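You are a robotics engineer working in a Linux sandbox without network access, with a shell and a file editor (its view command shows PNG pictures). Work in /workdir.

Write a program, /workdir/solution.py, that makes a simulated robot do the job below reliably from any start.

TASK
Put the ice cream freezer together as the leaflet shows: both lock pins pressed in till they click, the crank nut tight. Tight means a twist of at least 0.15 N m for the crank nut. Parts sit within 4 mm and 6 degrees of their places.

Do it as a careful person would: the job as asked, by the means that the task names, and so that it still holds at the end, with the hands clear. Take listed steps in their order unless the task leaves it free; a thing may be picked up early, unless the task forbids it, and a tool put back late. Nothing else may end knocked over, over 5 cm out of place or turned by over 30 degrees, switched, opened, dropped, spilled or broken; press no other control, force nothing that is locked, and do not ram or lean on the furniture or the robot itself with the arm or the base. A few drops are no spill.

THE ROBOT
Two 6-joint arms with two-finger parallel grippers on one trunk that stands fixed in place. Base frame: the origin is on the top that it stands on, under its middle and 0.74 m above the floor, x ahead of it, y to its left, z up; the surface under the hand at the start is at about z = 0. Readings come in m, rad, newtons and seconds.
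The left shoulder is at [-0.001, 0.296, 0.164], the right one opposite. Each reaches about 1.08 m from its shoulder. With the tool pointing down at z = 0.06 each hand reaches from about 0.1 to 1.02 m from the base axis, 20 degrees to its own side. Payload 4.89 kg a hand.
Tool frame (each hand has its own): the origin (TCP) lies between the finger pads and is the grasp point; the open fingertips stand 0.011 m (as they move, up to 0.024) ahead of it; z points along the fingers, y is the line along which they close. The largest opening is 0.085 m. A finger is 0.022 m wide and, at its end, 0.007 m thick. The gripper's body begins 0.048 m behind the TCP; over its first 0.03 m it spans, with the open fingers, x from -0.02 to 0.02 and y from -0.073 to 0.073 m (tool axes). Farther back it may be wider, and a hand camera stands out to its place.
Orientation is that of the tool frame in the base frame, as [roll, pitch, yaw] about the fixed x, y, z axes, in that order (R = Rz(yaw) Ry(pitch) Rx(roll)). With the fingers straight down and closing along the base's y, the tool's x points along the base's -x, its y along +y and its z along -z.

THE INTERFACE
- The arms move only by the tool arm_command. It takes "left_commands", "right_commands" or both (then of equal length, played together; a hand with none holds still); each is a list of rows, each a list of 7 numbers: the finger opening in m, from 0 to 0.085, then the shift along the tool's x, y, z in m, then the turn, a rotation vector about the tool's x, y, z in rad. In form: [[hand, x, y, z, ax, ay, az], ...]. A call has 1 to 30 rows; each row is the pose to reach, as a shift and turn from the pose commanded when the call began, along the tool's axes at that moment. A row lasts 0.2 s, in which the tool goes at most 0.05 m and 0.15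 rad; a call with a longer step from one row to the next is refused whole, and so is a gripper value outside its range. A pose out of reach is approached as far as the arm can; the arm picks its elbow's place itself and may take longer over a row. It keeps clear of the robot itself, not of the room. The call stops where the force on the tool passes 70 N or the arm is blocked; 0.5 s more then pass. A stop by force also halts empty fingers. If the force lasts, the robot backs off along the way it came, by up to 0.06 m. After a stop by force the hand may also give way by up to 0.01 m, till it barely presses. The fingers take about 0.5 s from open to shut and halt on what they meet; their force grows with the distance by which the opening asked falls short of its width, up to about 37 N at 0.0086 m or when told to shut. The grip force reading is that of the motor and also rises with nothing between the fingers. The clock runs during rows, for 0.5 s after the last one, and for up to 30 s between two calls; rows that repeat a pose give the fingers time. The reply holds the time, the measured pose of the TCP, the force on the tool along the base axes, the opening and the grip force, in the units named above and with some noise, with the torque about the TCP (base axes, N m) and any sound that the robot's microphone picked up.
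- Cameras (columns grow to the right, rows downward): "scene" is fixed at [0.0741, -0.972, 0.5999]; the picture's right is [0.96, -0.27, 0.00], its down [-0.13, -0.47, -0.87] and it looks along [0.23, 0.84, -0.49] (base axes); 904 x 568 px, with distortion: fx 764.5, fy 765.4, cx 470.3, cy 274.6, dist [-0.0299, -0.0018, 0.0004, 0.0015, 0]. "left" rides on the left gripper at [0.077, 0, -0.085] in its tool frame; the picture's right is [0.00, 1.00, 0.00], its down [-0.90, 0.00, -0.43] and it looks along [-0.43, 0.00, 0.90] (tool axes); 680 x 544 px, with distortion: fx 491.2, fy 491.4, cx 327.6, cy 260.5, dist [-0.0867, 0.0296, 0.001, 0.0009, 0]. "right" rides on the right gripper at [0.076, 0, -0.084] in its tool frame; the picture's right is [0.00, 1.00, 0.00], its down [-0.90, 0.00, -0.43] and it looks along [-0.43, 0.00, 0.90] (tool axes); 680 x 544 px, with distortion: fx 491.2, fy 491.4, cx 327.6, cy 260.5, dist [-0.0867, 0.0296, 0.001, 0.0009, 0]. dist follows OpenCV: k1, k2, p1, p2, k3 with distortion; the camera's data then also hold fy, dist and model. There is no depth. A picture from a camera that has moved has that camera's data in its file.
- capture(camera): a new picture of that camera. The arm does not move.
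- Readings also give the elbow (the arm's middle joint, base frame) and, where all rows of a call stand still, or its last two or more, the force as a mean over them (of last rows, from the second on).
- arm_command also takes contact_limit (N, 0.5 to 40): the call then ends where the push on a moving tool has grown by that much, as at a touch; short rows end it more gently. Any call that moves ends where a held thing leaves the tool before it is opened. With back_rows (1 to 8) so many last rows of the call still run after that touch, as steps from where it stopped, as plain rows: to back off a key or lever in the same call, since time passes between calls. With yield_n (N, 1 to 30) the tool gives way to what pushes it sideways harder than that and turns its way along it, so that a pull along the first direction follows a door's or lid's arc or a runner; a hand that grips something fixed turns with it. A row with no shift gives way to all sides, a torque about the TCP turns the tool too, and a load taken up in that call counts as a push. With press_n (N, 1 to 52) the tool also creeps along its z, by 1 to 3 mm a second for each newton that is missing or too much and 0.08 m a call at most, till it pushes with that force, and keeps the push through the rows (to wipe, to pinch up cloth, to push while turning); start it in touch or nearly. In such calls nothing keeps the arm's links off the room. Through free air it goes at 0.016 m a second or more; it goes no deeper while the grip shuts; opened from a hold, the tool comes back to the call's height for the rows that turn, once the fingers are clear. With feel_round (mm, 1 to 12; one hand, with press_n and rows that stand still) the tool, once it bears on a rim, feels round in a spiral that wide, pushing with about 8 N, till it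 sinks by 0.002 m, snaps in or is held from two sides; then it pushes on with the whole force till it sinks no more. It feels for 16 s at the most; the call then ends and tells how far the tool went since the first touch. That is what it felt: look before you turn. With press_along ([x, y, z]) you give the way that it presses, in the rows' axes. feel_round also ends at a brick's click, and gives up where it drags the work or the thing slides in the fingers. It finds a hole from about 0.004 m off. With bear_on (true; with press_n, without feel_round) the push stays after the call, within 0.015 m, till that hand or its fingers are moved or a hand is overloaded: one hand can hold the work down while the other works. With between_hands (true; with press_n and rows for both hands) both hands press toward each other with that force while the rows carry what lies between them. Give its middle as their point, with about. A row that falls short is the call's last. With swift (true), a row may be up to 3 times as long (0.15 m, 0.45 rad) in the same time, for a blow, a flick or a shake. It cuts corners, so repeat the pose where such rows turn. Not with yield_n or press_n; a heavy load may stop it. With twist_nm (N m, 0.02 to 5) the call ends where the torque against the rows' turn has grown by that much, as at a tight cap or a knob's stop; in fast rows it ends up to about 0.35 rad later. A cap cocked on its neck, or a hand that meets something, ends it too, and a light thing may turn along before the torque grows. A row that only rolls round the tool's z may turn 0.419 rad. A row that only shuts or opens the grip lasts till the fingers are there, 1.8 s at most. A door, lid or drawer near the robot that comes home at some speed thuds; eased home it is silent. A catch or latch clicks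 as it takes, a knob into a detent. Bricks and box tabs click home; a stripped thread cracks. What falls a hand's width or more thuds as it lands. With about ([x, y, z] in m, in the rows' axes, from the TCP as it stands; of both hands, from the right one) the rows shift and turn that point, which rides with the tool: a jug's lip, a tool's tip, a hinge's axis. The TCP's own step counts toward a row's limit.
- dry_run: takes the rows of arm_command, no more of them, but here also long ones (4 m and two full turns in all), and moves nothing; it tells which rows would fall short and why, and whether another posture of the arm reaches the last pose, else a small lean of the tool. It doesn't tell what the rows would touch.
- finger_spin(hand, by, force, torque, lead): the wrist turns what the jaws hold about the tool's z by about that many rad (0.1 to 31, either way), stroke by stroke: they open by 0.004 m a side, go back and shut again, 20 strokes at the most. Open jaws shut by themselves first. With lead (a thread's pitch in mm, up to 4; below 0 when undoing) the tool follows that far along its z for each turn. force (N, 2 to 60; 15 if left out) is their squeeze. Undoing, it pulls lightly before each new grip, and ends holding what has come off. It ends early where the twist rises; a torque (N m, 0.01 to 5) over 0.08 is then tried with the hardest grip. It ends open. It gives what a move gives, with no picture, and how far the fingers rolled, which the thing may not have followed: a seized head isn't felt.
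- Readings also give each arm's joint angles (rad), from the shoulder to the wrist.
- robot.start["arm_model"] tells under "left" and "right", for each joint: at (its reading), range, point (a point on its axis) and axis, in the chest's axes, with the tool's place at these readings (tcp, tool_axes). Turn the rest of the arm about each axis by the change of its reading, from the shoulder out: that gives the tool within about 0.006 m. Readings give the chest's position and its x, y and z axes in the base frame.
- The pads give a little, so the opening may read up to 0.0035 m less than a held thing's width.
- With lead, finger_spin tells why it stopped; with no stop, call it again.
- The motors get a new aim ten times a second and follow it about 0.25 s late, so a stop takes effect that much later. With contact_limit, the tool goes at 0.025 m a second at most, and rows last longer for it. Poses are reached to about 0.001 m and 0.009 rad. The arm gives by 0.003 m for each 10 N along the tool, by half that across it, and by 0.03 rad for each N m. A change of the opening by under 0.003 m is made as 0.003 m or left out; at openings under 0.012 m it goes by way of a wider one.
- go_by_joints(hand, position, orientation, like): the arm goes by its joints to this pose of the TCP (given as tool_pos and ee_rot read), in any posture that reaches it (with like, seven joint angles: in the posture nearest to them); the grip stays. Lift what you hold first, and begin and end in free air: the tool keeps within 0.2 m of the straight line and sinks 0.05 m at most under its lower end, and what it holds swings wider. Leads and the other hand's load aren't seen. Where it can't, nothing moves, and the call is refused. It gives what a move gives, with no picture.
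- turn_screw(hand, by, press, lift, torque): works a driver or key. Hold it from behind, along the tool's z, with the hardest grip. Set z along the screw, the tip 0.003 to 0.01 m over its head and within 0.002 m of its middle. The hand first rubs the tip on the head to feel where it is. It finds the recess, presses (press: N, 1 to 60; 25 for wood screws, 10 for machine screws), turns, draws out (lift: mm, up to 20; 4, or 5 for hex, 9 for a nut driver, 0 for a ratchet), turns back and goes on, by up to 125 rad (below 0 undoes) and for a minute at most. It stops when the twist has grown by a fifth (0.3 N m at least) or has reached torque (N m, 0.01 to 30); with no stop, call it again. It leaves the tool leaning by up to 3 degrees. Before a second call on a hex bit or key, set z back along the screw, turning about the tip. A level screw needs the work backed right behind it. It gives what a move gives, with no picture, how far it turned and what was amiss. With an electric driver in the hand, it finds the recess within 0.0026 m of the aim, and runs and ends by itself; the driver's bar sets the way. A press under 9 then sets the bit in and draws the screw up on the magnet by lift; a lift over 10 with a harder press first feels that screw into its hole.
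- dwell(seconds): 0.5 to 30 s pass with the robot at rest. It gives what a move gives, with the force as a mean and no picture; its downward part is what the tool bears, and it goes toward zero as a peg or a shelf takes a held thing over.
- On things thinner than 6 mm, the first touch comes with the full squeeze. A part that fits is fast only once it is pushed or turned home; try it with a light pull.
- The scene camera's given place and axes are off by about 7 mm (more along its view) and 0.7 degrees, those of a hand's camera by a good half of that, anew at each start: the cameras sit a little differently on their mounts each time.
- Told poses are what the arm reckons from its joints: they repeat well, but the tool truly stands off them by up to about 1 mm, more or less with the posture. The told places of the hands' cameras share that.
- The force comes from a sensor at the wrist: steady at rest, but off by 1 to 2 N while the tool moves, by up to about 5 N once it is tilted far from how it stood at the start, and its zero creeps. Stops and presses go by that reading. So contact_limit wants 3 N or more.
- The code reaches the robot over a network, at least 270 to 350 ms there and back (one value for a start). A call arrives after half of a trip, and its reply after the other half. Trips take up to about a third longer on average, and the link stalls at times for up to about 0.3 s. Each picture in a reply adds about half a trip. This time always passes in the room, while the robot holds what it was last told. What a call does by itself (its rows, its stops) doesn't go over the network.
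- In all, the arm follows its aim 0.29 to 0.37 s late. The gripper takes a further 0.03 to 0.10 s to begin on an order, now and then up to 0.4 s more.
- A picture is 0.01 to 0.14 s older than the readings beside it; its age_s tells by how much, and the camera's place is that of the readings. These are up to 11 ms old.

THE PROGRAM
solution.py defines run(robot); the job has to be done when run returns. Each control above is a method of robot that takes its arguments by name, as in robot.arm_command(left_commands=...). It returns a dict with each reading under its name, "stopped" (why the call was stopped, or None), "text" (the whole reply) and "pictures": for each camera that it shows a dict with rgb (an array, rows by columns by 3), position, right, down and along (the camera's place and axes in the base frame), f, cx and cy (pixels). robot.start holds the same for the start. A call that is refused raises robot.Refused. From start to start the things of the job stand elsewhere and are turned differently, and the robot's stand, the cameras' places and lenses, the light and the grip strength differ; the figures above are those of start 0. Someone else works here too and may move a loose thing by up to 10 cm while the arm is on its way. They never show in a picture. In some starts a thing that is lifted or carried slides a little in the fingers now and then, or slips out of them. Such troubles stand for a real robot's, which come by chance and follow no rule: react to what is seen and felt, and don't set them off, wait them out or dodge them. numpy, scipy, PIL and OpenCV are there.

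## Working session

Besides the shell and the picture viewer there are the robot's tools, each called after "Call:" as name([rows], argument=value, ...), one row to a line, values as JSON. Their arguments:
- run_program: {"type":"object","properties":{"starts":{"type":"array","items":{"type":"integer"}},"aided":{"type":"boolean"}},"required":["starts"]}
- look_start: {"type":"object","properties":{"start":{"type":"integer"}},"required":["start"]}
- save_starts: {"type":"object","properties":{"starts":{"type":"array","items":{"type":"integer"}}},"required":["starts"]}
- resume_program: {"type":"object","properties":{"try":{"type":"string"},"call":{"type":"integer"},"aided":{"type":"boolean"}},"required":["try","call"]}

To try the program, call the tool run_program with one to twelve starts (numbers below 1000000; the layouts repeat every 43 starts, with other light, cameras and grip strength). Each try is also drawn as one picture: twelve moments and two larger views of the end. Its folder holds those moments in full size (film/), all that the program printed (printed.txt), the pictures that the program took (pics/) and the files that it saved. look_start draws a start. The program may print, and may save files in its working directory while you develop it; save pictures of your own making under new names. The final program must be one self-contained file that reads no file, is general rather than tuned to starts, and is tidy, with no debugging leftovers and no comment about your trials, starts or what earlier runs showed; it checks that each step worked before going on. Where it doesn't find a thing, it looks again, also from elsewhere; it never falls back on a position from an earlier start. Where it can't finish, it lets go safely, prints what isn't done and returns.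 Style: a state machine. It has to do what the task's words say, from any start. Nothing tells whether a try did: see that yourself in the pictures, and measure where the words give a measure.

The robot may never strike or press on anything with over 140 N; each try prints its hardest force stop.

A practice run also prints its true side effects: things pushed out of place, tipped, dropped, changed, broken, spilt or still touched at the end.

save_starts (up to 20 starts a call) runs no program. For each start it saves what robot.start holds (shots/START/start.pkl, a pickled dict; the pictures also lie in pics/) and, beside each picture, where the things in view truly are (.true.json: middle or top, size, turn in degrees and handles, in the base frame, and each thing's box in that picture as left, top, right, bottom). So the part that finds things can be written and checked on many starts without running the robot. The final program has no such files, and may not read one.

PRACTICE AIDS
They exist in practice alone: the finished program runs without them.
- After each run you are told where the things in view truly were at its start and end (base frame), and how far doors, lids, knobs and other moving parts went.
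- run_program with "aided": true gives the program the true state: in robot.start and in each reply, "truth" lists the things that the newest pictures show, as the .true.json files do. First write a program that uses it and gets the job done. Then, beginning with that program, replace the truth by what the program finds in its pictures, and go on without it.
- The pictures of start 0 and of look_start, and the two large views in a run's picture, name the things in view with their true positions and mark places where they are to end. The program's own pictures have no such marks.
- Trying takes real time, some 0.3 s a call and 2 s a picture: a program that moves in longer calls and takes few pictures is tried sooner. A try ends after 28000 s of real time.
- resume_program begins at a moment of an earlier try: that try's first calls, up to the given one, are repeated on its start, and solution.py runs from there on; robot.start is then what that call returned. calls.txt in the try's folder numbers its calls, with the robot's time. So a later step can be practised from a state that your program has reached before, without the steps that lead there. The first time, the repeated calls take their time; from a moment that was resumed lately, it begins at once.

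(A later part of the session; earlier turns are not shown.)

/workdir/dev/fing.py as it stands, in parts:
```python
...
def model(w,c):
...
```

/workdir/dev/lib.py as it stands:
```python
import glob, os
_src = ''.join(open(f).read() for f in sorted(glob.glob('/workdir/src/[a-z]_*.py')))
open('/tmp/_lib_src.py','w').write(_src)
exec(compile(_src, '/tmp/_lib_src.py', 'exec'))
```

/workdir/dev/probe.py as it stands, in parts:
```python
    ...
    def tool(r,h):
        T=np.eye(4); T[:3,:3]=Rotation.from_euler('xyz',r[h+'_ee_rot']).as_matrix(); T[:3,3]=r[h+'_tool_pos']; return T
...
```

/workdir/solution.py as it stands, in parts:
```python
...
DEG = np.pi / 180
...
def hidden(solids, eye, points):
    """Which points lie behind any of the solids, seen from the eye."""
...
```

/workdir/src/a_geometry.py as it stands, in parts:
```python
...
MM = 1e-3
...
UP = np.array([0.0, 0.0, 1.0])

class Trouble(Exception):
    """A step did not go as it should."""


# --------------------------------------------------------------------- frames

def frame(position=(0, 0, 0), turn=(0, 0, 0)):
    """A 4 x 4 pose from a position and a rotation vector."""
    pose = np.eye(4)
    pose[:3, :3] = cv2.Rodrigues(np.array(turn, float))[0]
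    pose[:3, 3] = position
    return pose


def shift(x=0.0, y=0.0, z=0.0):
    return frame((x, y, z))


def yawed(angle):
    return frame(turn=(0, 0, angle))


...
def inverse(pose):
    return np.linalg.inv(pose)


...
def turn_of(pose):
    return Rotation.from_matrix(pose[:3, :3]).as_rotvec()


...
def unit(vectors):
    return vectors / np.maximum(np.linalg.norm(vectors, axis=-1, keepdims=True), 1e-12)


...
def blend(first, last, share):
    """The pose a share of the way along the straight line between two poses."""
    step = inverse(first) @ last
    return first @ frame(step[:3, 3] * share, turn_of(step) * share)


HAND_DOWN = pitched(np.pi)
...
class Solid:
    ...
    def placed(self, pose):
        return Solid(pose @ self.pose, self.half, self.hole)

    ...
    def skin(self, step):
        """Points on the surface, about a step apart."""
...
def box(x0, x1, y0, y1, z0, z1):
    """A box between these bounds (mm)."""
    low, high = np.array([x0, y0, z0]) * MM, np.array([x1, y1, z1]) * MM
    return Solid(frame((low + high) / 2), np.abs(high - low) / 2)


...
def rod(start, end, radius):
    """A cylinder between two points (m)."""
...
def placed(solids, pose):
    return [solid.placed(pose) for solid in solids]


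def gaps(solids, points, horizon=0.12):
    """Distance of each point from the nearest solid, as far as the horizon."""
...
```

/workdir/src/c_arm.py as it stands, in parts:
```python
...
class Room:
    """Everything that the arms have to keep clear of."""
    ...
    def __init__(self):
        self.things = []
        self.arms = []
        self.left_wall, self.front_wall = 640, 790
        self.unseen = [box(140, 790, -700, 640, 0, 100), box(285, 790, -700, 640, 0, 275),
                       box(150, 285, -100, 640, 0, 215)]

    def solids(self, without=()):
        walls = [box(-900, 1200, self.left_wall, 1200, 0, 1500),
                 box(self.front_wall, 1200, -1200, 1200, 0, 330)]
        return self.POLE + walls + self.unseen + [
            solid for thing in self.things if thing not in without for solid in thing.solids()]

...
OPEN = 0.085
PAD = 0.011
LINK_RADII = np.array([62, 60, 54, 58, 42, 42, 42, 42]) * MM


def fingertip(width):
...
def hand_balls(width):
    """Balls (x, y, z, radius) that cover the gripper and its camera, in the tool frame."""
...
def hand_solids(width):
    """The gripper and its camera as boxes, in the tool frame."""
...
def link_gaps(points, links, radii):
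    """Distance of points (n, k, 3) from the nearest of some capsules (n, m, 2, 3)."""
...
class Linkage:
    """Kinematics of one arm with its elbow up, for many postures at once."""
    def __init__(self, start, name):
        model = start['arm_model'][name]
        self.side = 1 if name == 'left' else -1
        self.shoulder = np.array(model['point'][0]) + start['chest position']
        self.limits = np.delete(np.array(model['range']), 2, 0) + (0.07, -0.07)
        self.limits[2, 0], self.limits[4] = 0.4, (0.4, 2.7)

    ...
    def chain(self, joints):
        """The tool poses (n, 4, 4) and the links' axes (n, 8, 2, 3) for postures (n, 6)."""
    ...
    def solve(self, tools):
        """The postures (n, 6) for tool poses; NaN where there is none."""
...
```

```bash
cd /workdir && cat dev/base.py dev/xh.py dev/x8.py dev/x7.py dev/fing.py dev/cal.py dev/truth.py dev/grid.py
```

```text
import numpy as np, cv2, pickle, time
from scipy.spatial.transform import Rotation as Rot
np.set_printoptions(precision=4,suppress=True,linewidth=150)
def rpy(r): return Rot.from_euler('xyz',r).as_matrix()
def rotv(v): return Rot.from_rotvec(v).as_matrix()
DOWN=np.diag([-1.,1,-1])
def down(yaw=0,pitch=0):
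    return rotv([0,0,yaw])@rotv([0,pitch,0])@DOWN
class Arm:
    def __init__(s,robot,name):
        s.r=robot; s.n=name; s.last=robot.start; s.sync(); s.w=0.085
    def sync(s):
        s.p=np.array(s.last[s.n+'_tool_pos']); s.R=rpy(s.last[s.n+'_ee_rot'])
    def move(s,p=None,R=None,w=None,v=0.04,a=0.12,hold=0,**kw):
        p=s.p if p is None else np.array(p,float); R=s.R if R is None else R
        if w is not None: s.w=w
        d=p-s.p; rv=Rot.from_matrix(s.R.T@R).as_rotvec()
        n=max(1,int(np.ceil(max(np.linalg.norm(d)/v,np.linalg.norm(rv)/a))))
        pts=[(s.p+d*(i+1)/n,s.R@rotv(rv*(i+1)/n)) for i in range(n)]+[(p,R)]*hold
        while pts:
            ch,pts=pts[:30],pts[30:]
            rows=[[s.w]+list(s.R.T@(q-s.p))+list(Rot.from_matrix(s.R.T@Q).as_rotvec()) for q,Q in ch]
            rows=[[float(x) for x in r] for r in rows]
            s.last=s.r.arm_command(**{s.n+'_commands':rows},**kw)
            s.p,s.R=ch[-1]
            if s.last['stopped']:
                print('STOP',s.last['stopped'][:90]); s.sync(); break
        return s.last
    def cam_at(s,target,dist,R):
        cam=np.array([0.0765,0,-0.0845]); al=np.array([-0.431,0,0.902])
        return np.array(target)-R@(cam+al*dist)
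def show(tag,r,h):
    print(tag,'| pos',np.array(r[h+'_tool_pos']),'F',r[h+'_ft_force'],'T',r[h+'_torque'],'w',r[h+'_width'],'stop',(r['stopped'] or '')[:70],{k:v for k,v in r.items() if not k.startswith(('left','right','chest','stopped')) and k not in('text','truth','pictures')})
def things(r):
    T={}
    for t in r['truth']: T.setdefault(t['name'],[]).append(t)
    return T
def look(robot,A,names):
    T=things(robot.capture(camera=A.n))
    for n in names: print('   truth',n,[(t['centre'],t['yaw'],t['tilt'],t['foot_top_z']) for t in T.get(n,[])])
    return T
def pick(A,c,ztip,w0,R,high=0.42):
    p=np.array([c[0],c[1],ztip+0.024])
    A.move([p[0],p[1],high],R,w=w0); A.move(p+[0,0,0.03]); A.move(p,v=0.01,hold=1)
    r=A.move(w=0,hold=5); show('grip',r,A.n)
    A.move(p+[0,0,0.02],v=0.01); A.move([p[0],p[1],high])
def put(A,c,z0,z1,R,w,high=0.42,lim=5):
    A.move([c[0],c[1],high],R); r=A.move([c[0],c[1],z0],hold=2); show('above',r,A.n)
    r=A.move([c[0],c[1],z1],v=0.003,contact_limit=lim); show('down',r,A.n)
    r=A.r.dwell(seconds=0.5); show('dwell',r,A.n)
    A.move(w=w,hold=4); A.move(A.p+[0,0,0.03],v=0.01); A.move([c[0],c[1],high])
ALL=['dasher','cream can','freezer crank','crank nut','freezer tub']
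def look(robot,A,names,cam=None):
    T=things(robot.capture(camera=cam or A.n))
    print('    ',' '.join(f"{n.split()[-1]}:{t['yaw']:.0f}/t{t['tilt']}/z{t['foot_top_z'][0]*1000:.0f}" for n in names for t in T.get(n,[]))); return T
def run(robot):
    R=Arm(robot,'right'); A=R; L=Arm(robot,'left'); L.w=0.05; h=np.array([0.3668,0.0868,0])
    def rows(rs,**k):
        r=robot.arm_command(right_commands=[[float(x) for x in q] for q in rs],**k); A.last=r; A.sync(); return r
    print(robot.start['right_ee_rot'],robot.start['right_joint angles'])
    A.move(h+[0,0,0.33],down(np.radians(39)),w=0.04); A.move(h+[0,0,0.249],v=0.01); A.move(w=0,hold=4); A.move(R=down(np.radians(39-37)),hold=2)
    T=look(robot,A,ALL); cy=np.radians(T['freezer crank'][0]['yaw']); u=np.array([np.cos(cy),np.sin(cy),0])
    V=down(cy+np.pi,-np.radians(52)); k=h+u*0.075+[0,0,0.24]; p=k-V[:,2]*0.012
    L.move([0.4,0.4,0.42],down(-0.5),w=0.03); r=L.move(p+u*0.1+[0,0,0.05],V); r=L.move(p,v=0.005,contact_limit=4); show('fork',r,'left'); print(p)
    look(robot,L,ALL)
    for k in range(14):
        r=rows([[0,0,0,0,0,0,0.02*(i+1)] for i in range(5)]+[[0,0,0,0,0,0,0.1]]*2); show('turn',r,'right'); print('    L',r['left_ft_force']); look(robot,L,ALL)
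        if abs(r['right_torque'][2])>0.5: break
    r=rows([[0.04,0,0,0,0,0,0]]*3); show('open',r,'right'); look(robot,L,ALL)
ALL=['dasher','cream can','freezer crank','crank nut','freezer tub']
def look(robot,A,names):
    T=things(robot.capture(camera=A.n))
    print('    ',' '.join(f"{n.split()[-1]}:{t['yaw']:.0f}/t{t['tilt']}/z{t['foot_top_z'][0]*1000:.0f}" for n in names for t in T.get(n,[])))
def run(robot):
    R=Arm(robot,'right'); A=R
    def rows(rs,**k):
        r=robot.arm_command(right_commands=[[float(x) for x in q] for q in rs],**k); A.last=r; A.sync(); return r
    look(robot,A,ALL)
    for k in range(9):
        fwd,back=A.last["right joints allow a turn about the tool's z of"]; print(fwd,back)
        n=int((fwd-0.1)/0.3)
        r=rows([[0,0,0,0,0,0,0]]*4,press_n=12); show('press',r,'right')
        r=rows([[0,0,0,0,0,0,0.3*(i+1)] for i in range(n)],press_n=12,twist_nm=0.3); show('turn',r,'right'); print(r['stopped'],n*0.3); look(robot,A,ALL)
        if r['stopped']: break
        r=rows([[0.04,0,0,0,0,0,0]]*2)
        fwd,back=r["right joints allow a turn about the tool's z of"]; a=int((-back-0.1)/(np.pi/4))*np.pi/4; n=int(a/0.4)+1
        r=rows([[0.04,0,0,-0.003,0,0,0]]+[[0.04,0,0,-0.003,0,0,-a*(i+1)/n] for i in range(n)]+[[0,0,0,-0.003,0,0,-a]]*2); show('back',r,'right')
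    r=robot.dwell(seconds=0.5); show('dwell',r,'right')
    for f in (12,20,30):
        r=rows([[0,0,0,0,0,0,0]]*6,press_n=f); show('press',r,'right')
        for k in range(3):
            r=rows([[0,0,0,0,0,0,0.04*(i+1)] for i in range(5)]+[[0,0,0,0,0,0,0.2]]*2,press_n=f); show('turn',r,'right'); look(robot,A,ALL)
import sys; sys.path.insert(0,'/workdir/dev')
from geo import *; from ba import corr; from grid import grid
from scipy.spatial.transform import Rotation as Rot
from scipy.optimize import least_squares
def toolpic(pic,r,h):
    R=Rot.from_euler('xyz',r[h+'_ee_rot']).as_matrix(); p=np.array(r[h+'_tool_pos'])
    q=dict(pic); q['position']=np.array([0.0765,0,-0.0845]); q['right'],q['down'],q['along']=NOM
    return q,R,p
a=0.4457; NOM=np.array([[0,1,0],[-np.cos(a),0,-np.sin(a)],[-np.sin(a),0,np.cos(a)]])
def tipz(w): return 0.0112+np.sqrt(0.057**2-(w/2-0.0052)**2)-np.sqrt(0.057**2-(0.0425-0.0052)**2)
def model(w,c):
    dy,th,dz,hw,dzt=c[:5]; z=tipz(w)+dz+(c[5] if 0.05<w<0.07 else c[6] if w<0.05 else 0); P=[];T=[];I=[];ID=[]
    for s in(-1,1):
        y=w/2+dy
        segs=[((hw,y+0.0015,z+dzt),(hw,y+th-0.0015,z+dzt),(0,0,-1),4),((hw,y+th,z-0.003),(hw,y+th,z-0.007),(0,-1,0),4),
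              ((0.006,y,z),(-0.006,y,z),(0,0,-1),8),((-hw,y,z-0.006),(-hw,y,z-0.033),(1,0,0),12)]
        for k,(A,B,i,n) in enumerate(segs):
            A=np.array(A)*[1,s,1];B=np.array(B)*[1,s,1]; t=np.linspace(0,1,n)[:,None]
            P.append(A+(B-A)*t); T.append(np.tile((B-A)/np.linalg.norm(B-A),(n,1))); I.append(np.tile(np.array(i)*[1,s,1],(n,1))); ID+=[k]*n
    return np.vstack(P),np.vstack(T),np.vstack(I),np.array(ID)
def meas(pic,g,P,T,I,reach):
    u=proj(pic,P); t=proj(pic,P+T*1e-4)-u; t/=np.linalg.norm(t,axis=1)[:,None]; n=t[:,::-1]*[1,-1]
    n*=-np.sign(((proj(pic,P+I*1e-4)-u)*n).sum(1))[:,None]
    s=np.arange(-reach-2,reach+2.01,0.25)
    prof=np.mean([cv2.remap(g,*(u[:,None]+t[:,None]*k+n[:,None]*s[None,:,None]).astype(np.float32).transpose(2,0,1),cv2.INTER_LINEAR) for k in(-1,0,1)],0)
    from scipy.ndimage import gaussian_filter1d
    d=gaussian_filter1d(prof,3,axis=1,order=1)*4; k=d[:,8:-8].argmax(1)+8; i=np.arange(len(k))
    a,b,c=d[i,k-1],d[i,k],d[i,k+1]; off=s[k]+0.25*np.clip(0.5*(a-c)/(a-2*b+c-1e-9),-1,1)
    return u+n*off[:,None],n,b
if __name__=='__main__':
    HE=pickle.load(open('dev/handeye.pkl','rb')); D=[]
    for s in (5,16,31):
        SH,st=pickle.load(open(f'runs/007_start{s}/photos.pkl','rb'))
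        for h in('left','right'):
            S=[a for a in SH if a[1]==h]; obs=[]
            pos=[];rot=[]
            for a in S:
                q,R,p=toolpic(a[2],a[3],h); pos.append(R.T@(a[2]['position']-p)); rot.append(RR(a[2])@R)
            q['position']=np.mean(pos,0); q['right'],q['down'],q['along']=Rot.from_matrix(rot).mean().as_matrix()
            if s==5: print(q['position'],np.std(pos,0),RR(q))
            G=[a[2]['rgb'].astype(np.float32).mean(2) for a in S]
            obs=[(0.0851,G[0]),(0.0851,G[3]),(0.0851,G[5]),(0.0851,G[7]),(0.0851,G[9])]+[(a[3][h+'_width'],g) for a,g in zip(S,G) if a[0]=='fing'][1:]
            D.append((s,h,q,obs))
    c=np.array([0,0.0075,0,0.011,0,0,0]); X=np.array([HE[d[0],d[1]] for d in D])
    for it,reach in enumerate((25,12,6,3,2,2)):
        M=[[meas(corr(d[2],x),g,*model(w,c)[:3],reach) for w,g in d[3]] for d,x in zip(D,X)]
        def res(v,split=False):
            cc=v[:7]; out=[]
            for k,(d,m) in enumerate(zip(D,M)):
                p=corr(d[2],v[7+6*k:13+6*k])
                for (w,g),(u,n,b) in zip(d[3],m): out.append(((proj(p,model(w,cc)[0])-u)*n).sum(1)*(b>6))
            if split: return out
            pri=(cc-[0,0.0075,0,0.011,0,0,0])/np.array([1e-5,1e-3,1e-5,3e-4,1e-5,1e-3,1e-3])*(1 if it>1 else 10)
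            return np.concatenate(out+[pri])
        r=least_squares(res,np.r_[c,X.ravel()],loss='soft_l1' if it<3 else 'cauchy',f_scale=max(0.3,reach/8),x_scale=1e-3); c=r.x[:7]; X=r.x[7:].reshape(-1,6)
    print(c*1000,np.median(abs(r.fun)))
    for d,x in zip(D,X): print(d[:2],x*1000,(x-HE[d[0],d[1]])*1000)
    o=np.array(res(r.x,True)).reshape(6,7,2,-1); print(np.median(o[:,:5],axis=(0,1,2)).round(2)); print(np.median(o[:,6],axis=(0,1)).round(2))
    pickle.dump({d[:2]:x for d,x in zip(D,X)},open('dev/fingeye.pkl','wb'))
    ims=[]
    for w,g in D[0][3][4:]:
        im=cv2.cvtColor(cv2.resize(g.astype(np.uint8),None,fx=2,fy=2),cv2.COLOR_GRAY2BGR)
        for u in proj(corr(D[0][2],X[0]),model(w,c)[0]): cv2.circle(im,tuple((u*2+.5).round().astype(int)),1,(0,0,255),-1)
        ims.append(im[560:,150:1200])
    grid(ims,2)
import sys; sys.path.insert(0,'/workdir/dev')
from fing import *
C=np.array([0,1.5189,0,10.9,-3.34,-0.305,-0.586])*1e-3
def calibrate(pics):
    q=dict(pics[0]); q['position']=np.array([0.0768,0,-0.0845]); q['right'],q['down'],q['along']=NOM
    G=[p['rgb'].astype(np.float32).mean(2) for p in pics]; x=np.zeros(6); P,T,I,ID=model(0.0851,C)
    for reach in (40,25,12,6,3,2,2):
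        m=[meas(corr(q,x),g,P,T,I,reach) for g in G]
        r=least_squares(lambda v:np.concatenate([((proj(corr(q,v),P)-u)*n).sum(1)*(b>6)*(ID!=1) for u,n,b in m]+[v/0.02]),x,loss='soft_l1',f_scale=max(.3,reach/8),x_scale=1e-3); x=r.x
    return x
def fix(pic,r,h,x):
    q=dict(pic); Rt=RR(pic).T@NOM; q['position']=np.array(r[h+'_tool_pos'])+Rt@[0.0768,0,-0.0845]; return corr(q,x)
def start0():
    SH=pickle.load(open('/workdir/runs/005_start0/photos.pkl','rb'))
    xl=calibrate([SH[i][1] for i in (5,6)]); xr=calibrate([SH[i][1] for i in (10,12,14)])
    return [fix(s[1],s[3],*(('left',xl) if i<7 else ('right',xr))) for i,s in enumerate(SH)]
import json,glob
def truth(s):
    out={}
    for c in ('scene','left','right'):
        for f in glob.glob(f'/workdir/shots/{s}/pics/000_{c}.true.json'):
            cnt={}
            for t in json.load(open(f))['things']:
                key=(t['name'],tuple(t['centre']))
                out[key]=t
    return list(out.values())
if __name__=='__main__':
    import sys,collections
    by=collections.defaultdict(list)
    for s in range(33):
        for t in truth(s): by[t['name']].append((s,t))
    for n,l in by.items():
        print('==',n,len(l),set(tuple(t['size']) for s,t in l))
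        print('  '+' | '.join(f"{s}:{t['centre'][0]:.2f},{t['centre'][1]:.2f},{t['centre'][2]*1000:.0f} y{t['yaw']:.0f}"+(f" t{t['tilt']}" if t['tilt'] else '') for s,t in l))
import sys,cv2,numpy as np
def grid(ims,cols,out='/workdir/dev/v.png',scale=1,rot=False):
    ims=[cv2.rotate(i,cv2.ROTATE_180) if rot else i for i in ims]
    h=max(i.shape[0] for i in ims); w=max(i.shape[1] for i in ims)
    ims=[cv2.copyMakeBorder(i,0,h-i.shape[0],0,w-i.shape[1],0) for i in ims]
    while len(ims)%cols: ims.append(ims[0]*0)
    im=np.vstack([np.hstack(ims[i:i+cols]) for i in range(0,len(ims),cols)])
    if scale!=1: im=cv2.resize(im,None,fx=scale,fy=scale,interpolation=cv2.INTER_CUBIC if scale>1 else cv2.INTER_AREA)
    cv2.imwrite(out,im)
```

```bash
cd /workdir && python - <<'EOF'
import pickle, numpy as np
st=pickle.load(open('shots/0/start.pkl','rb'))
print([k for k in st])
p=st['pictures']['left']; print({k:(v if k!='rgb' else v.shape) for k,v in p.items()})
EOF
cat shots/0/pics/*scene.true.json | head -c 1500; tail -n 12 runs/021_start*/printed.txt | cut -c1-400
```

```text
['stopped', 'text', 'time_s', 'left_tool_pos', 'left_ee_rot', 'left_ft_force', 'left_torque', 'left_width', 'left_finger_force', 'left_joint angles', 'left_elbow', 'right_tool_pos', 'right_ee_rot', 'right_ft_force', 'right_torque', 'right_width', 'right_finger_force', 'right_joint angles', 'right_elbow', 'chest position', 'chest axes', 'pictures', 'arm_model']
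{'position': array([0.4833, 0.0236, 0.4029]), 'right': array([-1.e-04,  1.e+00, -2.e-04]), 'down': array([9.022e-01, 1.000e-04, 4.312e-01]), 'along': array([ 4.312e-01, -2.000e-04, -9.022e-01]), 'f': 491.2, 'cx': 327.6, 'cy': 260.5, 'fy': 491.4, 'dist': array([-0.0867,  0.0296,  0.001 ,  0.0009,  0.    ]), 'model': 'radial', 'age_s': 0.044, 'rgb': (544, 680, 3)}
{"time_s": 0.0, "things": [{"name": "freezer tub", "centre": [0.4, -0.075, 0.094], "size": [0.228, 0.185, 0.187], "yaw": -90.0, "tilt": 0, "foot_top_z": [0.0, 0.187], "box": [459, 165, 594, 344]}, {"name": "cream can", "centre": [0.424, 0.154, 0.064], "size": [0.092, 0.092, 0.128], "yaw": -72.0, "tilt": 0, "foot_top_z": [0.0, 0.128], "box": [466, 163, 515, 217]}, {"name": "dasher", "centre": [0.532, 0.303, 0.104], "size": [0.082, 0.082, 0.208], "yaw": -166.0, "tilt": 0, "foot_top_z": [0.0, 0.208], "box": [507, 96, 545, 203]}, {"name": "can lid", "centre": [0.198, 0.25, 0.015], "size": [0.1, 0.1, 0.03], "yaw": -161.0, "tilt": 0, "foot_top_z": [0.0, 0.03], "box": [341, 213, 384, 243]}, {"name": "freezer bridge", "centre": [0.483, -0.391, 0.009], "size": [0.228, 0.05, 0.018], "yaw": -70.0, "tilt": 0, "foot_top_z": [0.0, 0.018], "box": [600, 383, 772, 509]}, {"name": "bearing bush", "centre": [0.454, -0.303, 0.024], "size": [0.03, 0.03, 0.023], "yaw": 6.0, "tilt": 0, "foot_top_z": [0.012, 0.035], "box": [612, 371, 637, 397]}, {"name": "lock pin", "centre": [0.229, -0.282, 0.011], "size": [0.022, 0.022, 0.045], "yaw": 128.0, "tilt": 90, "foot_top_z": [0.0, 0.022], "box": [427, 404, 461, 427]}, {"name": "lock pin", "centre": [0.219, -0.396, 0.011], "size": [0.022, 0.022, 0.045], "yaw": -25.0, "tilt": 90, "foot_top_z": [0.0, 0.022], "box": [437, 469, 480, 491]}, {"name": "crank nut", "centre": [0.241, -0.128, 0.012], "size":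 [0.03, 0.03, 0.024], "yaw": -26.0, "tilt": 0, "foot_top_z"turn 0.45 None [7.5, 1.6, 0.1]
turn 0.48 None [8.4, 1.0, 0.0]
turn 0.52 None [8.4, 1.0, 0.0]
turn 0.57 None [9.2, 0.9, 0.1]
turn 0.43 None [7.9, 1.3, 0.9]
turn 0.49 None [8.4, 1.7, 0.5]
turn 0.39 None [7.6, 2.3, 0.9]
turn 0.6 None [10.0, 1.8, 0.1]
turn 0.37 None [7.1, 3.0, 0.6]
turn 0.56 None [9.5, 2.8, -0.9]
turn 0.49 None [8.8, 3.4, -0.8]
     crank:86/t1/z204 nut:-153/t1/z219 tub:-88/t0/z0
```

```bash
cd /workdir && python - <<'EOF'
import re
s=open('src/c_arm.py').read()
s=s.replace("self.limits[2, 0], self.limits[4] = 0.4, (0.4, 2.7)","self.limits[2], self.limits[4] = (0.4, 2.74), (0.4, 2.7)")
s=s.replace('''class Trouble(Exception):''','''class Trouble(Exception):''')
open('src/c_arm.py','w').write(s)
s=open('src/a_geometry.py').read()
s=s.replace('''    """A step did not go as it should."""
''','''    """A step did not go as it should."""


class NoWay(Trouble):
    """An arm cannot get to where it should."""


class Slipped(Trouble):
    """A part has left the fingers."""
''')
open('src/a_geometry.py','w').write(s)
EOF
cat > src/d_motion.py <<'EOF'


# --------------------------------------------------------------------- motion

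TRAVEL_GAPS = np.array([0.02, 0.0])
JOINT_COSTS = np.array([0.5, 0.6, 0.45, 0.3, 0.25, 0.15])
CAMERA_BODY = box(30, 115, -32, 32, -140, -72)


def eased(rows):
    """Shares of a way worth so many rows at full speed, starting and ending gently."""
    count = int(np.ceil(rows)) + 2
    speeds = np.minimum(np.minimum(np.arange(count) + 1, count - np.arange(count)), 3)
    return np.cumsum(speeds) / speeds.sum()


def rows_between(poses, step=0.035):
    """How many rows at full speed a way through these poses is worth."""
    shifts = np.linalg.norm(np.diff(poses[:, :3, 3], axis=0), axis=1)
    cosines = ((poses[1:, :3, :3] * poses[:-1, :3, :3]).sum((1, 2)) - 1) / 2
    return max(shifts.max() / step, np.arccos(min(cosines.min(), 1)) / 0.11) * len(shifts)


class Arm:
    """One arm: where it is, what it holds, and its ways of moving with care."""

    def __init__(self, robot, name, room):
        self.robot, self.name, self.room = robot, name, room
        self.linkage = Linkage(robot.start, name)
        self.chance = np.random.default_rng(0)
        self.opening = OPEN
        self.held = self.hold = None
        self.read(robot.start)
        room.arms.append(self)

    @property
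    def partner(self):
        return next(arm for arm in self.room.arms if arm is not self)

    def read(self, reply):
        self.tool = frame(reply[self.name + '_tool_pos'],
                          Rotation.from_euler('xyz', reply[self.name + '_ee_rot']).as_rotvec())
        self.joints = np.delete(reply[self.name + '_joint angles'], 2)
        self.width = reply[self.name + '_width']
        self.force = np.array(reply[self.name + '_ft_force'])
        self.torque = np.array(reply[self.name + '_torque'])
        if self.held:
            self.held.pose = self.tool @ self.hold

    def take(self, thing):
        self.held, self.hold = thing, inverse(self.tool) @ thing.pose

    def solids(self, joints=None, camera=True):
        """The arm and its hand as solids, as it stands or in another posture."""
        tools, links = self.linkage.chain(self.joints if joints is None else joints)
        ends = unit(links[0, :, 1] - links[0, :, 0]) * LINK_RADII[:, None] * 0.9
        rods = [rod(start - end_cap, end + end_cap, radius)
                for (start, end), end_cap, radius in zip(links[0], ends, LINK_RADII)]
        return rods + placed(hand_solids(self.width) + [CAMERA_BODY] * camera,
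                             self.tool if joints is None else tools[0])

    def clearances(self, joints, width, load=(), without=(), partner=None):
        """For postures, the least gaps (n, 2): to the room, and to spare from the robot itself.

        The load lists solids that ride with the tool; partner is the other arm's posture.
        """
        result = np.full((len(joints), 2), -1.0)
        valid = ~np.isnan(joints).any(1)
        if not valid.any():
            return result
        tools, links = self.linkage.chain(joints[valid])
        balls = np.vstack([hand_balls(width)] + [
            np.pad(solid.skin(0.014), ((0, 0), (0, 1))) for solid in load])
        hand = balls[:, :3] @ tools[:, :3, :3].transpose(0, 2, 1) + tools[:, None, :3, 3]
        spine = np.concatenate([
            np.linspace(links[:, link, 0], links[:, link, 1], count, axis=1)
            for link, count in enumerate(LINK_POINTS)], 1)
        points = np.concatenate([hand, spine], 1)
        radii = np.r_[balls[:, 3], np.repeat(LINK_RADII, LINK_POINTS) + 0.008]
        room = np.minimum(gaps(self.room.solids(without), points), points[..., 2]) - radii
        own = link_gaps(hand, links[:, :3], LINK_RADII[:3]) - balls[:, 3] - 0.04
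        others = gaps(Room.POLE + self.partner.solids(partner), points) - radii - 0.015
        result[valid] = np.stack([room.min(1), np.minimum(own.min(1), others.min(1))], 1)
        return result

    def present_clearances(self, joints):
        load = placed(self.held.model.solids, self.hold) if self.held else ()
        return self.clearances(joints, self.width, load, [self.held])

    def detours(self, ends):
        """Postures worth passing through on the way between two others."""
        tools = self.linkage.chain(ends)[0]
        outward = unit((tools[:, :3, 3] - self.linkage.shoulder) * (1, 1, 0))
        lifted = self.linkage.solve([frame(way * out + UP * rise) @ tool for tool, way in zip(tools, outward)
                                     for out in (0, 0.08) for rise in (0.06, 0.14, 0.24, 0.34)])
        shares = self.chance.random((50, 1))
        mixed = ends[0] + (ends[1] - ends[0]) * shares
        dip = (mixed[:, 1] + mixed[:, 2] - mixed[:, 3]) * self.chance.random(50)
        mixed[:, 0] += self.chance.normal(0, 0.3, 50)
        mixed[:, 1] = self.chance.uniform(-0.6, 0.5, 50)
        mixed[:, 2] = self.chance.uniform(1.25, 1.95, 50) - mixed[:, 1]
        mixed[:, 3] = mixed[:, 1] + mixed[:, 2] - dip
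        limits = self.linkage.limits
        return np.vstack([lifted[~np.isnan(lifted).any(1)], np.clip(mixed, limits[:, 0], limits[:, 1])])

    def route(self, goal):
        """Postures from here to a goal posture that are joined by clear, straight joint moves."""
        ends = np.array([self.joints, goal])
        places = self.linkage.chain(ends)[0][:, :3, 3]
        at_ends = self.present_clearances(ends) - 3 * MM

        def clear(joints):
            away = np.linalg.norm(self.linkage.chain(joints)[0][:, None, :3, 3] - places, axis=2)
            needed = np.minimum((at_ends + 0.1 * away[..., None]).min(1), TRAVEL_GAPS)
            return (self.present_clearances(joints) >= needed).all(1)

        nodes = self.detours(ends)
        nodes = np.vstack([ends, nodes[clear(nodes)]])
        lengths = np.linalg.norm((nodes[:, None] - nodes) * JOINT_COSTS, axis=2)
        costs, checked = lengths + 0.15, set()
        for _ in range(200):
            before = dijkstra(costs, indices=0, return_predecessors=True)[1]
            if before[1] < 0:
                break
            path = [1]
            while path[0] != 0:
                path.insert(0, before[path[0]])
            for edge in zip(path, path[1:]):
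                count = int(lengths[edge] / 0.01) + 2
                if edge not in checked and not clear(np.linspace(*nodes[list(edge)], count)).all():
                    costs[edge] = costs[edge[::-1]] = np.inf
                    break
                checked.add(edge)
            else:
                return nodes[path]
        raise NoWay(f'the {self.name} arm finds no clear way')

    def rows(self, poses):
        steps = inverse(self.tool) @ poses
        return [[self.opening, *step[:3, 3].tolist(), *turn_of(step).tolist()] for step in steps]

    def command(self, rows, **options):
        """Play rows; the reply updates both arms."""
        reply = self.robot.arm_command(**{self.name + '_commands': rows}, **options)
        for arm in self.room.arms:
            arm.read(reply)
        if self.held and 'left the tool' in (reply['stopped'] or ''):
            raise Slipped(f'the {self.held.model.name} slipped out of the fingers')
        return reply

    def follow(self, poses, **options):
        """Go through poses, a row each, if they are within reach."""
        rows = self.rows(poses)
        if 'every row is in reach' not in self.robot.dry_run(**{self.name + '_commands': rows})['text']:
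            raise NoWay(f'the {self.name} arm would fall short')
        reply = self.command(rows, **options)
        if reply['stopped'] and not options:
            raise Trouble(f'the {self.name} arm was stopped: {reply["stopped"]}')
        return reply

    def travel(self, goal):
        """Go to a tool pose or a posture, round everything that is in the way."""
        joints = goal if goal.ndim == 1 else self.linkage.solve(goal)[0]
        if np.isnan(joints).any():
            raise NoWay(f'the {self.name} arm cannot reach its goal')
        if np.abs(joints - self.joints).max() < 0.02:
            return
        for node in self.route(joints)[1:]:
            rows = rows_between(self.linkage.chain(np.linspace(self.joints, node, 12))[0])
            pieces = int(rows // 24) + 1
            for end in np.linspace(self.joints, node, pieces + 1)[1:]:
                postures = self.joints + (end - self.joints) * eased(rows / pieces)[:, None]
                self.follow(self.linkage.chain(postures)[0])

    def slide(self, goal, step=0.02, **options):
        """Go straight to a tool pose; tells whether a touch stopped it on the way."""
        rows = rows_between(np.array([self.tool, goal]), step)
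        shares = eased(min(rows, 27))
        return bool(self.follow(np.array([blend(self.tool, goal, s) for s in shares]), **options)['stopped'])

    def settle(self, goal):
        """Go straight to a tool pose and make up for what is missed."""
        self.slide(goal)
        for _ in range(2):
            if np.linalg.norm((goal - self.tool)[:3, 3]) > 0.35 * MM:
                self.command(self.rows([goal] * 2))

    def grip(self, opening):
        """Open or shut the fingers and wait till they are there."""
        self.opening = float(opening)
        self.command(self.rows([self.tool] * 4))

    def parks(self):
        """Postures in which the arm stands drawn in and high, the handiest first."""
        return [np.array([pan, -0.35, 1.55, 1.2, np.pi / 2, pan / 2]) for pan in (-0.2, -0.8, -1.5, 0.5)]
EOF
python - <<'EOF'
s=open('/workdir/src/c_arm.py').read()
s=s.replace("LINK_RADII = np.array([62, 60, 54, 58, 42, 42, 42, 42]) * MM\n","LINK_RADII = np.array([62, 60, 54, 58, 42, 42, 42, 42]) * MM\nLINK_POINTS = [0, 4, 12, 4, 12, 5, 4, 5]\n")
s=s.replace("return self.POLE + walls + self.unseen + [","return walls + self.unseen + [")
open('/workdir/src/c_arm.py','w').write(s)
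EOF
cat > dev/fake.py <<'EOF'
"""kinematic stand-in for the robot, for offline planner tests"""
from lib import *
import pickle
class Fake:
    class Refused(Exception): pass
    def __init__(s,n):
        s.start=pickle.load(open(f'/workdir/shots/{n}/start.pkl','rb')); s.K={h:Linkage(s.start,h) for h in('left','right')}
        s.q={h:np.delete(s.start[h+'_joint angles'],2) for h in s.K}; s.w={h:.085 for h in s.K}; s.calls=0; s.rows=0
    def reply(s):
        r={'stopped':None,'text':'every row is in reach'}
        for h in s.K:
            T=s.K[h].chain(s.q[h])[0][0]
            r.update({h+'_tool_pos':T[:3,3],h+'_ee_rot':Rotation.from_matrix(T[:3,:3]).as_euler('xyz'),h+'_joint angles':np.insert(s.q[h],2,0),h+'_width':s.w[h],h+'_ft_force':[0,0,0],h+'_torque':[0,0,0]})
        return r
    def dry_run(s,**k): return s.reply()
    def arm_command(s,**k):
        for h in s.K:
            rows=k.get(h+'_commands')
            if rows:
                R=np.array(rows); assert len(R)<=30
                P=np.array([np.eye(4)]+[frame(r[1:4],r[4:]) for r in R]); assert rows_between(P,.05*.11/.15)/len(R)<.15/.11+1e-6 or not R[:,1:6].any(),rows_between(P,.05)/len(R)
                q=s.K[h].solve(s.K[h].chain(s.q[h])[0][0]@P[-1])[0]; assert not np.isnan(q).any(); s.q[h]=q; s.w[h]=R[-1,0]; s.calls+=1; s.rows+=len(R)
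        return s.reply()
EOF
cat > dev/t_survey.py <<'EOF'
import sys,time; sys.path.insert(0,'/workdir/dev')
from fake import *
CAMERA=frame((0.0768,0,-0.0845),(0,-0.4457,0))@yawed(np.pi/2)
def overhead(x,y,z,yaw): return shift(x,y,z)@yawed(yaw)@HAND_DOWN@yawed(np.pi/2)@inverse(CAMERA)
print(overhead(0,0,0,0).round(3))
for n in range(0,33,2):
    t=time.time(); f=Fake(n); room=Room(); L=Arm(f,'left',room); R=Arm(f,'right',room)
    try:
        for a,views in((R,[]),(L,[(.33,.38,0),(.5,.27,0),(.27,.1,0)]),(R,[(.33,-.42,0),(.5,-.2,0),(.27,-.1,0)])):
            for x,y,yaw in views:
                g=overhead(x,y,.56,yaw)
                if n==0: print(a.present_clearances(a.linkage.solve(g)).round(3), a.linkage.solve(g).round(2))
                a.travel(g)
            a.travel(a.parks()[0])
            if n==0: print('park',a.tool[:3,3].round(2),a.present_clearances(np.array(a.parks())).round(3).tolist())
    except Trouble as e: print(e)
    print(n,f.calls,f.rows,round(time.time()-t,1),end=' | ')
EOF
python dev/t_survey.py
```

```text
[[-0.902  0.    -0.431  0.033]
 [-0.     1.    -0.    -0.   ]
 [ 0.431 -0.    -0.902 -0.109]
 [ 0.     0.     0.     1.   ]]
park [ 0.4  -0.35  0.46] [[0.013, 0.037], [-0.004, 0.037], [-0.004, 0.037], [0.049, 0.037]]
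[[-0.015  0.037]] [[-0.24 -0.18  1.41  0.8   1.67 -0.21]]
[[0.013 0.037]] [[0.03 0.3  0.9  0.75 1.56 0.03]]
[[0.039 0.037]] [[ 0.46 -0.03  1.29  0.86  1.38  0.42]]
park [0.4  0.35 0.46] [[-0.009, 0.037], [-0.091, 0.037], [-0.156, 0.037], [0.04, 0.037]]
[[0.002 0.037]] [[-0.34 -0.18  1.42  0.81  1.71 -0.3 ]]
[[0.039 0.037]] [[0.15 0.36 0.82 0.74 1.51 0.13]]
[[0.048 0.037]] [[ 0.46 -0.03  1.29  0.86  1.38  0.42]]
park [ 0.4  -0.35  0.46] [[0.013, 0.037], [-0.004, 0.037], [-0.004, 0.037], [0.049, 0.037]]
0 10 101 0.2 | 2 9 90 0.2 | 4 9 91 0.2 | 6 9 98 0.2 | 8 9 94 0.2 | 10 10 98 0.2 | 12 10 95 0.2 | 14 10 99 0.2 | 16 9 92 0.2 | 18 10 99 0.3 | the right arm finds no clear way
20 0 0 0.2 | 22 10 101 0.2 | 24 10 101 0.2 | 26 9 90 0.2 | 28 9 89 0.2 | 30 9 91 0.2 | 32 9 94 0.2 | 
```

```bash
cd /workdir && python - <<'EOF'
s=open('/workdir/src/c_arm.py').read()
s=s.replace("box(140, 790, -700, 640, 0, 100)","box(140, 790, -700, 640, 0, 70)")
open('/workdir/src/c_arm.py','w').write(s)
s=open('/workdir/src/d_motion.py').read()
s=s.replace("[np.array([pan, -0.35, 1.55, 1.2, np.pi / 2, pan / 2]) for pan in (-0.2, -0.8, -1.5, 0.5)]","[np.array([pan, -0.45, 1.6, 1.15, np.pi / 2, pan / 2]) for pan in (-0.4, -0.15, 0.05, -1.0, -1.5, 0.5)]")
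open('/workdir/src/d_motion.py','w').write(s)
EOF
cat > /tmp/t.py <<'EOF'
import sys,time; sys.path.insert(0,'/workdir/dev')
from fake import *
for n in range(33):
    f=Fake(n); room=Room(); L=Arm(f,'left',room); R=Arm(f,'right',room)
    print(n,*[(a.tool[:3,3].round(2).tolist(),round(a.joints[0],2),(a.present_clearances(a.joints[None])[0]*1000).round().tolist()) for a in (L,R)])
for a in (L,R): print(a.linkage.chain(a.parks()[0])[0][0,:3,3],a.present_clearances(np.array(a.parks())).round(3).tolist())
EOF
python /tmp/t.py | sed 's/np.float64//g'
```

```text
0 ([0.56, 0.02, 0.32], (0.46), [33.0, 37.0]) ([0.44, -0.45, 0.3], (-0.43), [11.0, 37.0])
1 ([0.53, 0.2, 0.29], (0.18), [8.0, 37.0]) ([0.53, -0.19, 0.35], (0.21), [52.0, 37.0])
2 ([0.52, 0.2, 0.37], (0.18), [29.0, 37.0]) ([0.49, -0.26, 0.3], (0.05), [14.0, 37.0])
3 ([0.56, 0.08, 0.32], (0.38), [36.0, 37.0]) ([0.42, -0.37, 0.4], (-0.23), [36.0, 37.0])
4 ([0.53, 0.18, 0.31], (0.21), [27.0, 37.0]) ([0.52, -0.22, 0.37], (0.14), [52.0, 37.0])
5 ([0.53, 0.39, 0.36], (-0.23), [-15.0, 37.0]) ([0.53, -0.17, 0.35], (0.23), [52.0, 37.0])
6 ([0.56, 0.53, 0.36], (-0.48), [-51.0, 37.0]) ([0.56, -0.04, 0.32], (0.43), [34.0, 37.0])
7 ([0.54, 0.15, 0.32], (0.26), [31.0, 37.0]) ([0.62, -0.52, 0.35], (-0.42), [27.0, 37.0])
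8 ([0.53, 0.19, 0.32], (0.19), [29.0, 37.0]) ([0.65, -0.28, 0.32], (0.01), [33.0, 37.0])
9 ([0.56, 0.07, 0.32], (0.39), [37.0, 37.0]) ([0.18, -0.77, 0.32], (-1.62), [-1.0, 37.0])
10 ([0.59, 0.19, 0.34], (0.18), [29.0, 37.0]) ([0.65, -0.37, 0.29], (-0.15), [8.0, 37.0])
11 ([0.55, 0.09, 0.33], (0.36), [35.0, 37.0]) ([0.35, -0.72, 0.29], (-1.12), [6.0, 37.0])
12 ([0.54, 0.16, 0.36], (0.25), [32.0, 37.0]) ([0.56, -0.32, 0.37], (-0.07), [48.0, 37.0])
13 ([0.52, 0.21, 0.31], (0.16), [21.0, 37.0]) ([0.62, -0.36, 0.33], (-0.13), [43.0, 37.0])
14 ([0.47, 0.08, 0.37], (0.44), [38.0, 37.0]) ([0.51, -0.43, 0.3], (-0.34), [18.0, 37.0])
15 ([0.51, 0.23, 0.36], (0.12), [27.0, 37.0]) ([0.51, -0.24, 0.33], (0.11), [46.0, 37.0])
16 ([0.55, 0.26, 0.37], (0.06), [24.0, 37.0]) ([0.54, -0.14, 0.35], (0.28), [52.0, 37.0])
17 ([0.59, 0.12, 0.3], (0.28), [11.0, 37.0]) ([0.63, -0.45, 0.29], (-0.29), [8.0, 37.0])
18 ([0.47, 0.06, 0.4], (0.48), [39.0, 37.0]) ([0.46, -0.42, 0.32], (-0.34), [30.0, 37.0])
19 ([0.56, 0.01, 0.33], (0.48), [40.0, 37.0]) ([0.48, -0.49, 0.4], (-0.49), [26.0, 37.0])
20 ([0.62, 0.01, 0.3], (0.44), [10.0, 37.0]) ([0.44, -0.51, 0.33], (-0.59), [26.0, 37.0])
21 ([0.45, 0.34, 0.4], (-0.14), [-1.0, 37.0]) ([0.46, -0.11, 0.39], (0.38), [52.0, 37.0])
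22 ([0.55, 0.09, 0.33], (0.36), [35.0, 37.0]) ([0.63, -0.42, 0.33], (-0.24), [35.0, 37.0])
23 ([0.56, 0.07, 0.31], (0.4), [21.0, 37.0]) ([0.54, -0.39, 0.35], (-0.22), [36.0, 37.0])
24 ([0.56, 0.06, 0.35], (0.41), [37.0, 37.0]) ([0.55, -0.44, 0.32], (-0.32), [31.0, 37.0])
25 ([0.53, 0.19, 0.36], (0.2), [29.0, 37.0]) ([0.58, -0.38, 0.34], (-0.19), [38.0, 37.0])
26 ([0.46, 0.11, 0.39], (0.38), [36.0, 37.0]) ([0.49, -0.28, 0.39], (0.01), [52.0, 37.0])
27 ([0.5, 0.42, 0.32], (-0.31), [-26.0, 37.0]) ([0.55, -0.09, 0.31], (0.36), [19.0, 37.0])
28 ([0.51, 0.24, 0.37], (0.1), [26.0, 37.0]) ([0.52, -0.22, 0.39], (0.14), [52.0, 37.0])
29 ([0.53, 0.2, 0.38], (0.19), [29.0, 37.0]) ([0.5, -0.26, 0.35], (0.06), [52.0, 37.0])
30 ([0.54, 0.16, 0.33], (0.25), [31.0, 37.0]) ([0.49, -0.27, 0.31], (0.04), [23.0, 37.0])
31 ([0.47, 0.09, 0.38], (0.42), [37.0, 37.0]) ([0.61, -0.31, 0.32], (-0.05), [30.0, 37.0])
32 ([0.53, 0.2, 0.34], (0.18), [29.0, 37.0]) ([0.65, -0.28, 0.27], (0.01), [-14.0, 37.0])
[0.36357931 0.40276688 0.4648171 ] [[-0.04, 0.037], [-0.002, 0.037], [0.024, 0.037], [-0.111, 0.037], [-0.119, 0.037], [0.04, 0.037]]
[ 0.36357931 -0.40296688  0.4648171 ] [[0.028, 0.037], [0.042, 0.037], [0.052, 0.037], [0.024, 0.037], [-0.001, 0.037], [0.052, 0.037]]
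```

```bash
cd /workdir && cat > dev/collect.py <<'EOF'


CAMERA = frame((0.0768, 0, -0.0845), (0, -0.4457, 0)) @ yawed(np.pi / 2)

def viewpoint(arm, target, distance):
    options = [(slant, way, yaw) for slant in (0, 12, 24, 36) for way in range(0, 360 if slant else 1, 45)
               for yaw in range(-90, 91, 30)]
    options.sort(key=lambda o: o[0] + 0.3 * abs(o[2]))
    eyes = np.array([frame(target, slant * DEG * np.array([np.cos(way * DEG), np.sin(way * DEG), 0]))
                     @ shift(z=distance) @ yawed(yaw * DEG) @ HAND_DOWN @ yawed(np.pi / 2) for slant, way, yaw in options])
    postures = arm.linkage.solve(eyes @ inverse(CAMERA))
    clear = (arm.present_clearances(postures) >= TRAVEL_GAPS).all(1)
    for o, eye, posture in zip(np.array(options)[clear], eyes[clear], postures[clear]):
        if not hidden(arm.solids(posture, camera=False) + arm.partner.solids() + Room.POLE, eye[:3, 3], np.array([target]))[0]:
            print(arm.name, target, o, end='; ')
            return posture
    raise NoWay('no viewpoint')

def park(arm):
    parks = np.array(arm.parks())
    arm.travel(parks[(arm.present_clearances(parks) >= TRAVEL_GAPS).all(1)][0])

def run(robot):
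    import pickle
    room = Room(); L = Arm(robot, 'left', room); R = Arm(robot, 'right', room); out = []; truth = list(robot.start.get('truth', []))
    park(L); park(R)
    for arm, targets in ((L, [(.28, .42), (.48, .22), (.22, .12)]), (R, [(.28, -.42), (.48, -.22), (.22, -.12)])):
        for x, y in targets:
            arm.travel(viewpoint(arm, (x, y, 0), 0.56))
            r = arm.command(arm.rows([arm.tool]))
            if hasattr(robot, 'capture'):
                c = robot.capture(camera=arm.name); truth += c.get('truth', [])
                out.append((arm.name, c['pictures'][arm.name], {k: v for k, v in r.items() if k not in ('pictures', 'truth')}))
        park(arm)
    if out:
        pickle.dump((out, robot.start, truth), open('survey.pkl', 'wb'))
EOF
cat > /tmp/t.py <<'EOF'
import sys,time; sys.path.insert(0,'/workdir/dev')
from fake import *
exec(open('/workdir/dev/collect.py').read())
import io,contextlib
for n in range(33):
    f=Fake(n); b=io.StringIO()
    with contextlib.redirect_stdout(b): run(f)
    if n==0: print(b.getvalue())
    print(n,f.calls,f.rows,end=' | ')
EOF
python /tmp/t.py; cat src/[a-z]_*.py dev/collect.py > solution.py
```

```text
left (0.28, 0.42, 0) [12  0  0]; left (0.48, 0.22, 0) [0 0 0]; left (0.22, 0.12, 0) [0 0 0]; right (0.28, -0.42, 0) [0 0 0]; right (0.48, -0.22, 0) [0 0 0]; right (0.22, -0.12, 0) [0 0 0]; 
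0 16 106 | 1 16 106 | 2 16 103 | 3 16 101 | 4 16 105 | 5 16 107 | 6 16 116 | 7 16 106 | 8 16 107 | Traceback (most recent call last):
  File "/tmp/t.py", line 7, in <module>
    with contextlib.redirect_stdout(b): run(f)
                                        ~~~^^^
  File "<string>", line 26, in run
  File "<string>", line 21, in park
  File "/tmp/_lib_src.py", line 690, in travel
    for node in self.route(joints)[1:]:
                ~~~~~~~~~~^^^^^^^^
  File "/tmp/_lib_src.py", line 658, in route
    raise NoWay(f'the {self.name} arm finds no clear way')
lib.NoWay: the right arm finds no clear way
```

```bash
cd /workdir && python - <<'EOF'
s=open('/workdir/src/d_motion.py').read()
a=s.index("    def route(self, goal):"); b=s.index("    def rows(self, poses):")
s=s[:a]+'''    def route(self, goal):
        """Postures from here to a goal posture that are joined by clear, straight joint moves.

        Near its ends the way may be as tight as they are; it has to widen from there.
        """
        ends = np.array([self.joints, goal])
        places = self.linkage.chain(ends)[0][:, :3, 3]
        at_ends = self.present_clearances(ends) - 3 * MM
        for widening, enough in ((0.1, TRAVEL_GAPS), (0.02, (0.01, -0.01)), (0, (0.005, -0.02))):
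            def clear(joints):
                away = np.linalg.norm(self.linkage.chain(joints)[0][:, None, :3, 3] - places, axis=2)
                needed = np.minimum((at_ends + widening * away[..., None]).min(1), enough)
                return (self.present_clearances(joints) >= needed).all(1)
            nodes = self.detours(ends)
            way = shortest_way(np.vstack([ends, nodes[clear(nodes)]]), clear)
            if way is not None:
                return way
        raise NoWay(f'the {self.name} arm finds no clear way')

'''+s[b:]
s=s.replace('''class Arm:''','''def shortest_way(nodes, clear):
    """The shortest chain from the first posture to the second whose straight links are clear."""
    lengths = np.linalg.norm((nodes[:, None] - nodes) * JOINT_COSTS, axis=2)
    costs, checked = lengths + 0.15, set()
    for _ in range(200):
        before = dijkstra(costs, indices=0, return_predecessors=True)[1]
        if before[1] < 0:
            break
        path = [1]
        while path[0] != 0:
            path.insert(0, before[path[0]])
        for edge in zip(path, path[1:]):
            count = int(lengths[edge] / 0.01) + 2
            if edge not in checked and not clear(np.linspace(*nodes[list(edge)], count)).all():
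                costs[edge] = costs[edge[::-1]] = np.inf
                break
            checked.add(edge)
        else:
            return nodes[path]
    return None


class Arm:''')
open('/workdir/src/d_motion.py','w').write(s)
EOF
python /tmp/t.py; cat src/[a-z]_*.py dev/collect.py > solution.py
```

```text
left (0.28, 0.42, 0) [12  0  0]; left (0.48, 0.22, 0) [0 0 0]; left (0.22, 0.12, 0) [0 0 0]; right (0.28, -0.42, 0) [0 0 0]; right (0.48, -0.22, 0) [0 0 0]; right (0.22, -0.12, 0) [0 0 0]; 
0 16 106 | 1 16 106 | 2 16 103 | 3 16 101 | 4 16 105 | 5 16 107 | 6 16 116 | 7 16 106 | 8 16 107 | 9 16 113 | 10 16 108 | 11 16 109 | 12 16 104 | 13 16 105 | 14 16 103 | 15 16 103 | 16 16 108 | 17 16 109 | 18 16 103 | 19 16 105 | 20 16 108 | 21 16 104 | 22 16 108 | 23 16 106 | 24 16 106 | 25 16 103 | 26 16 102 | 27 16 110 | 28 16 103 | 29 16 102 | 30 16 104 | 31 16 106 | 32 16 108 | 
```

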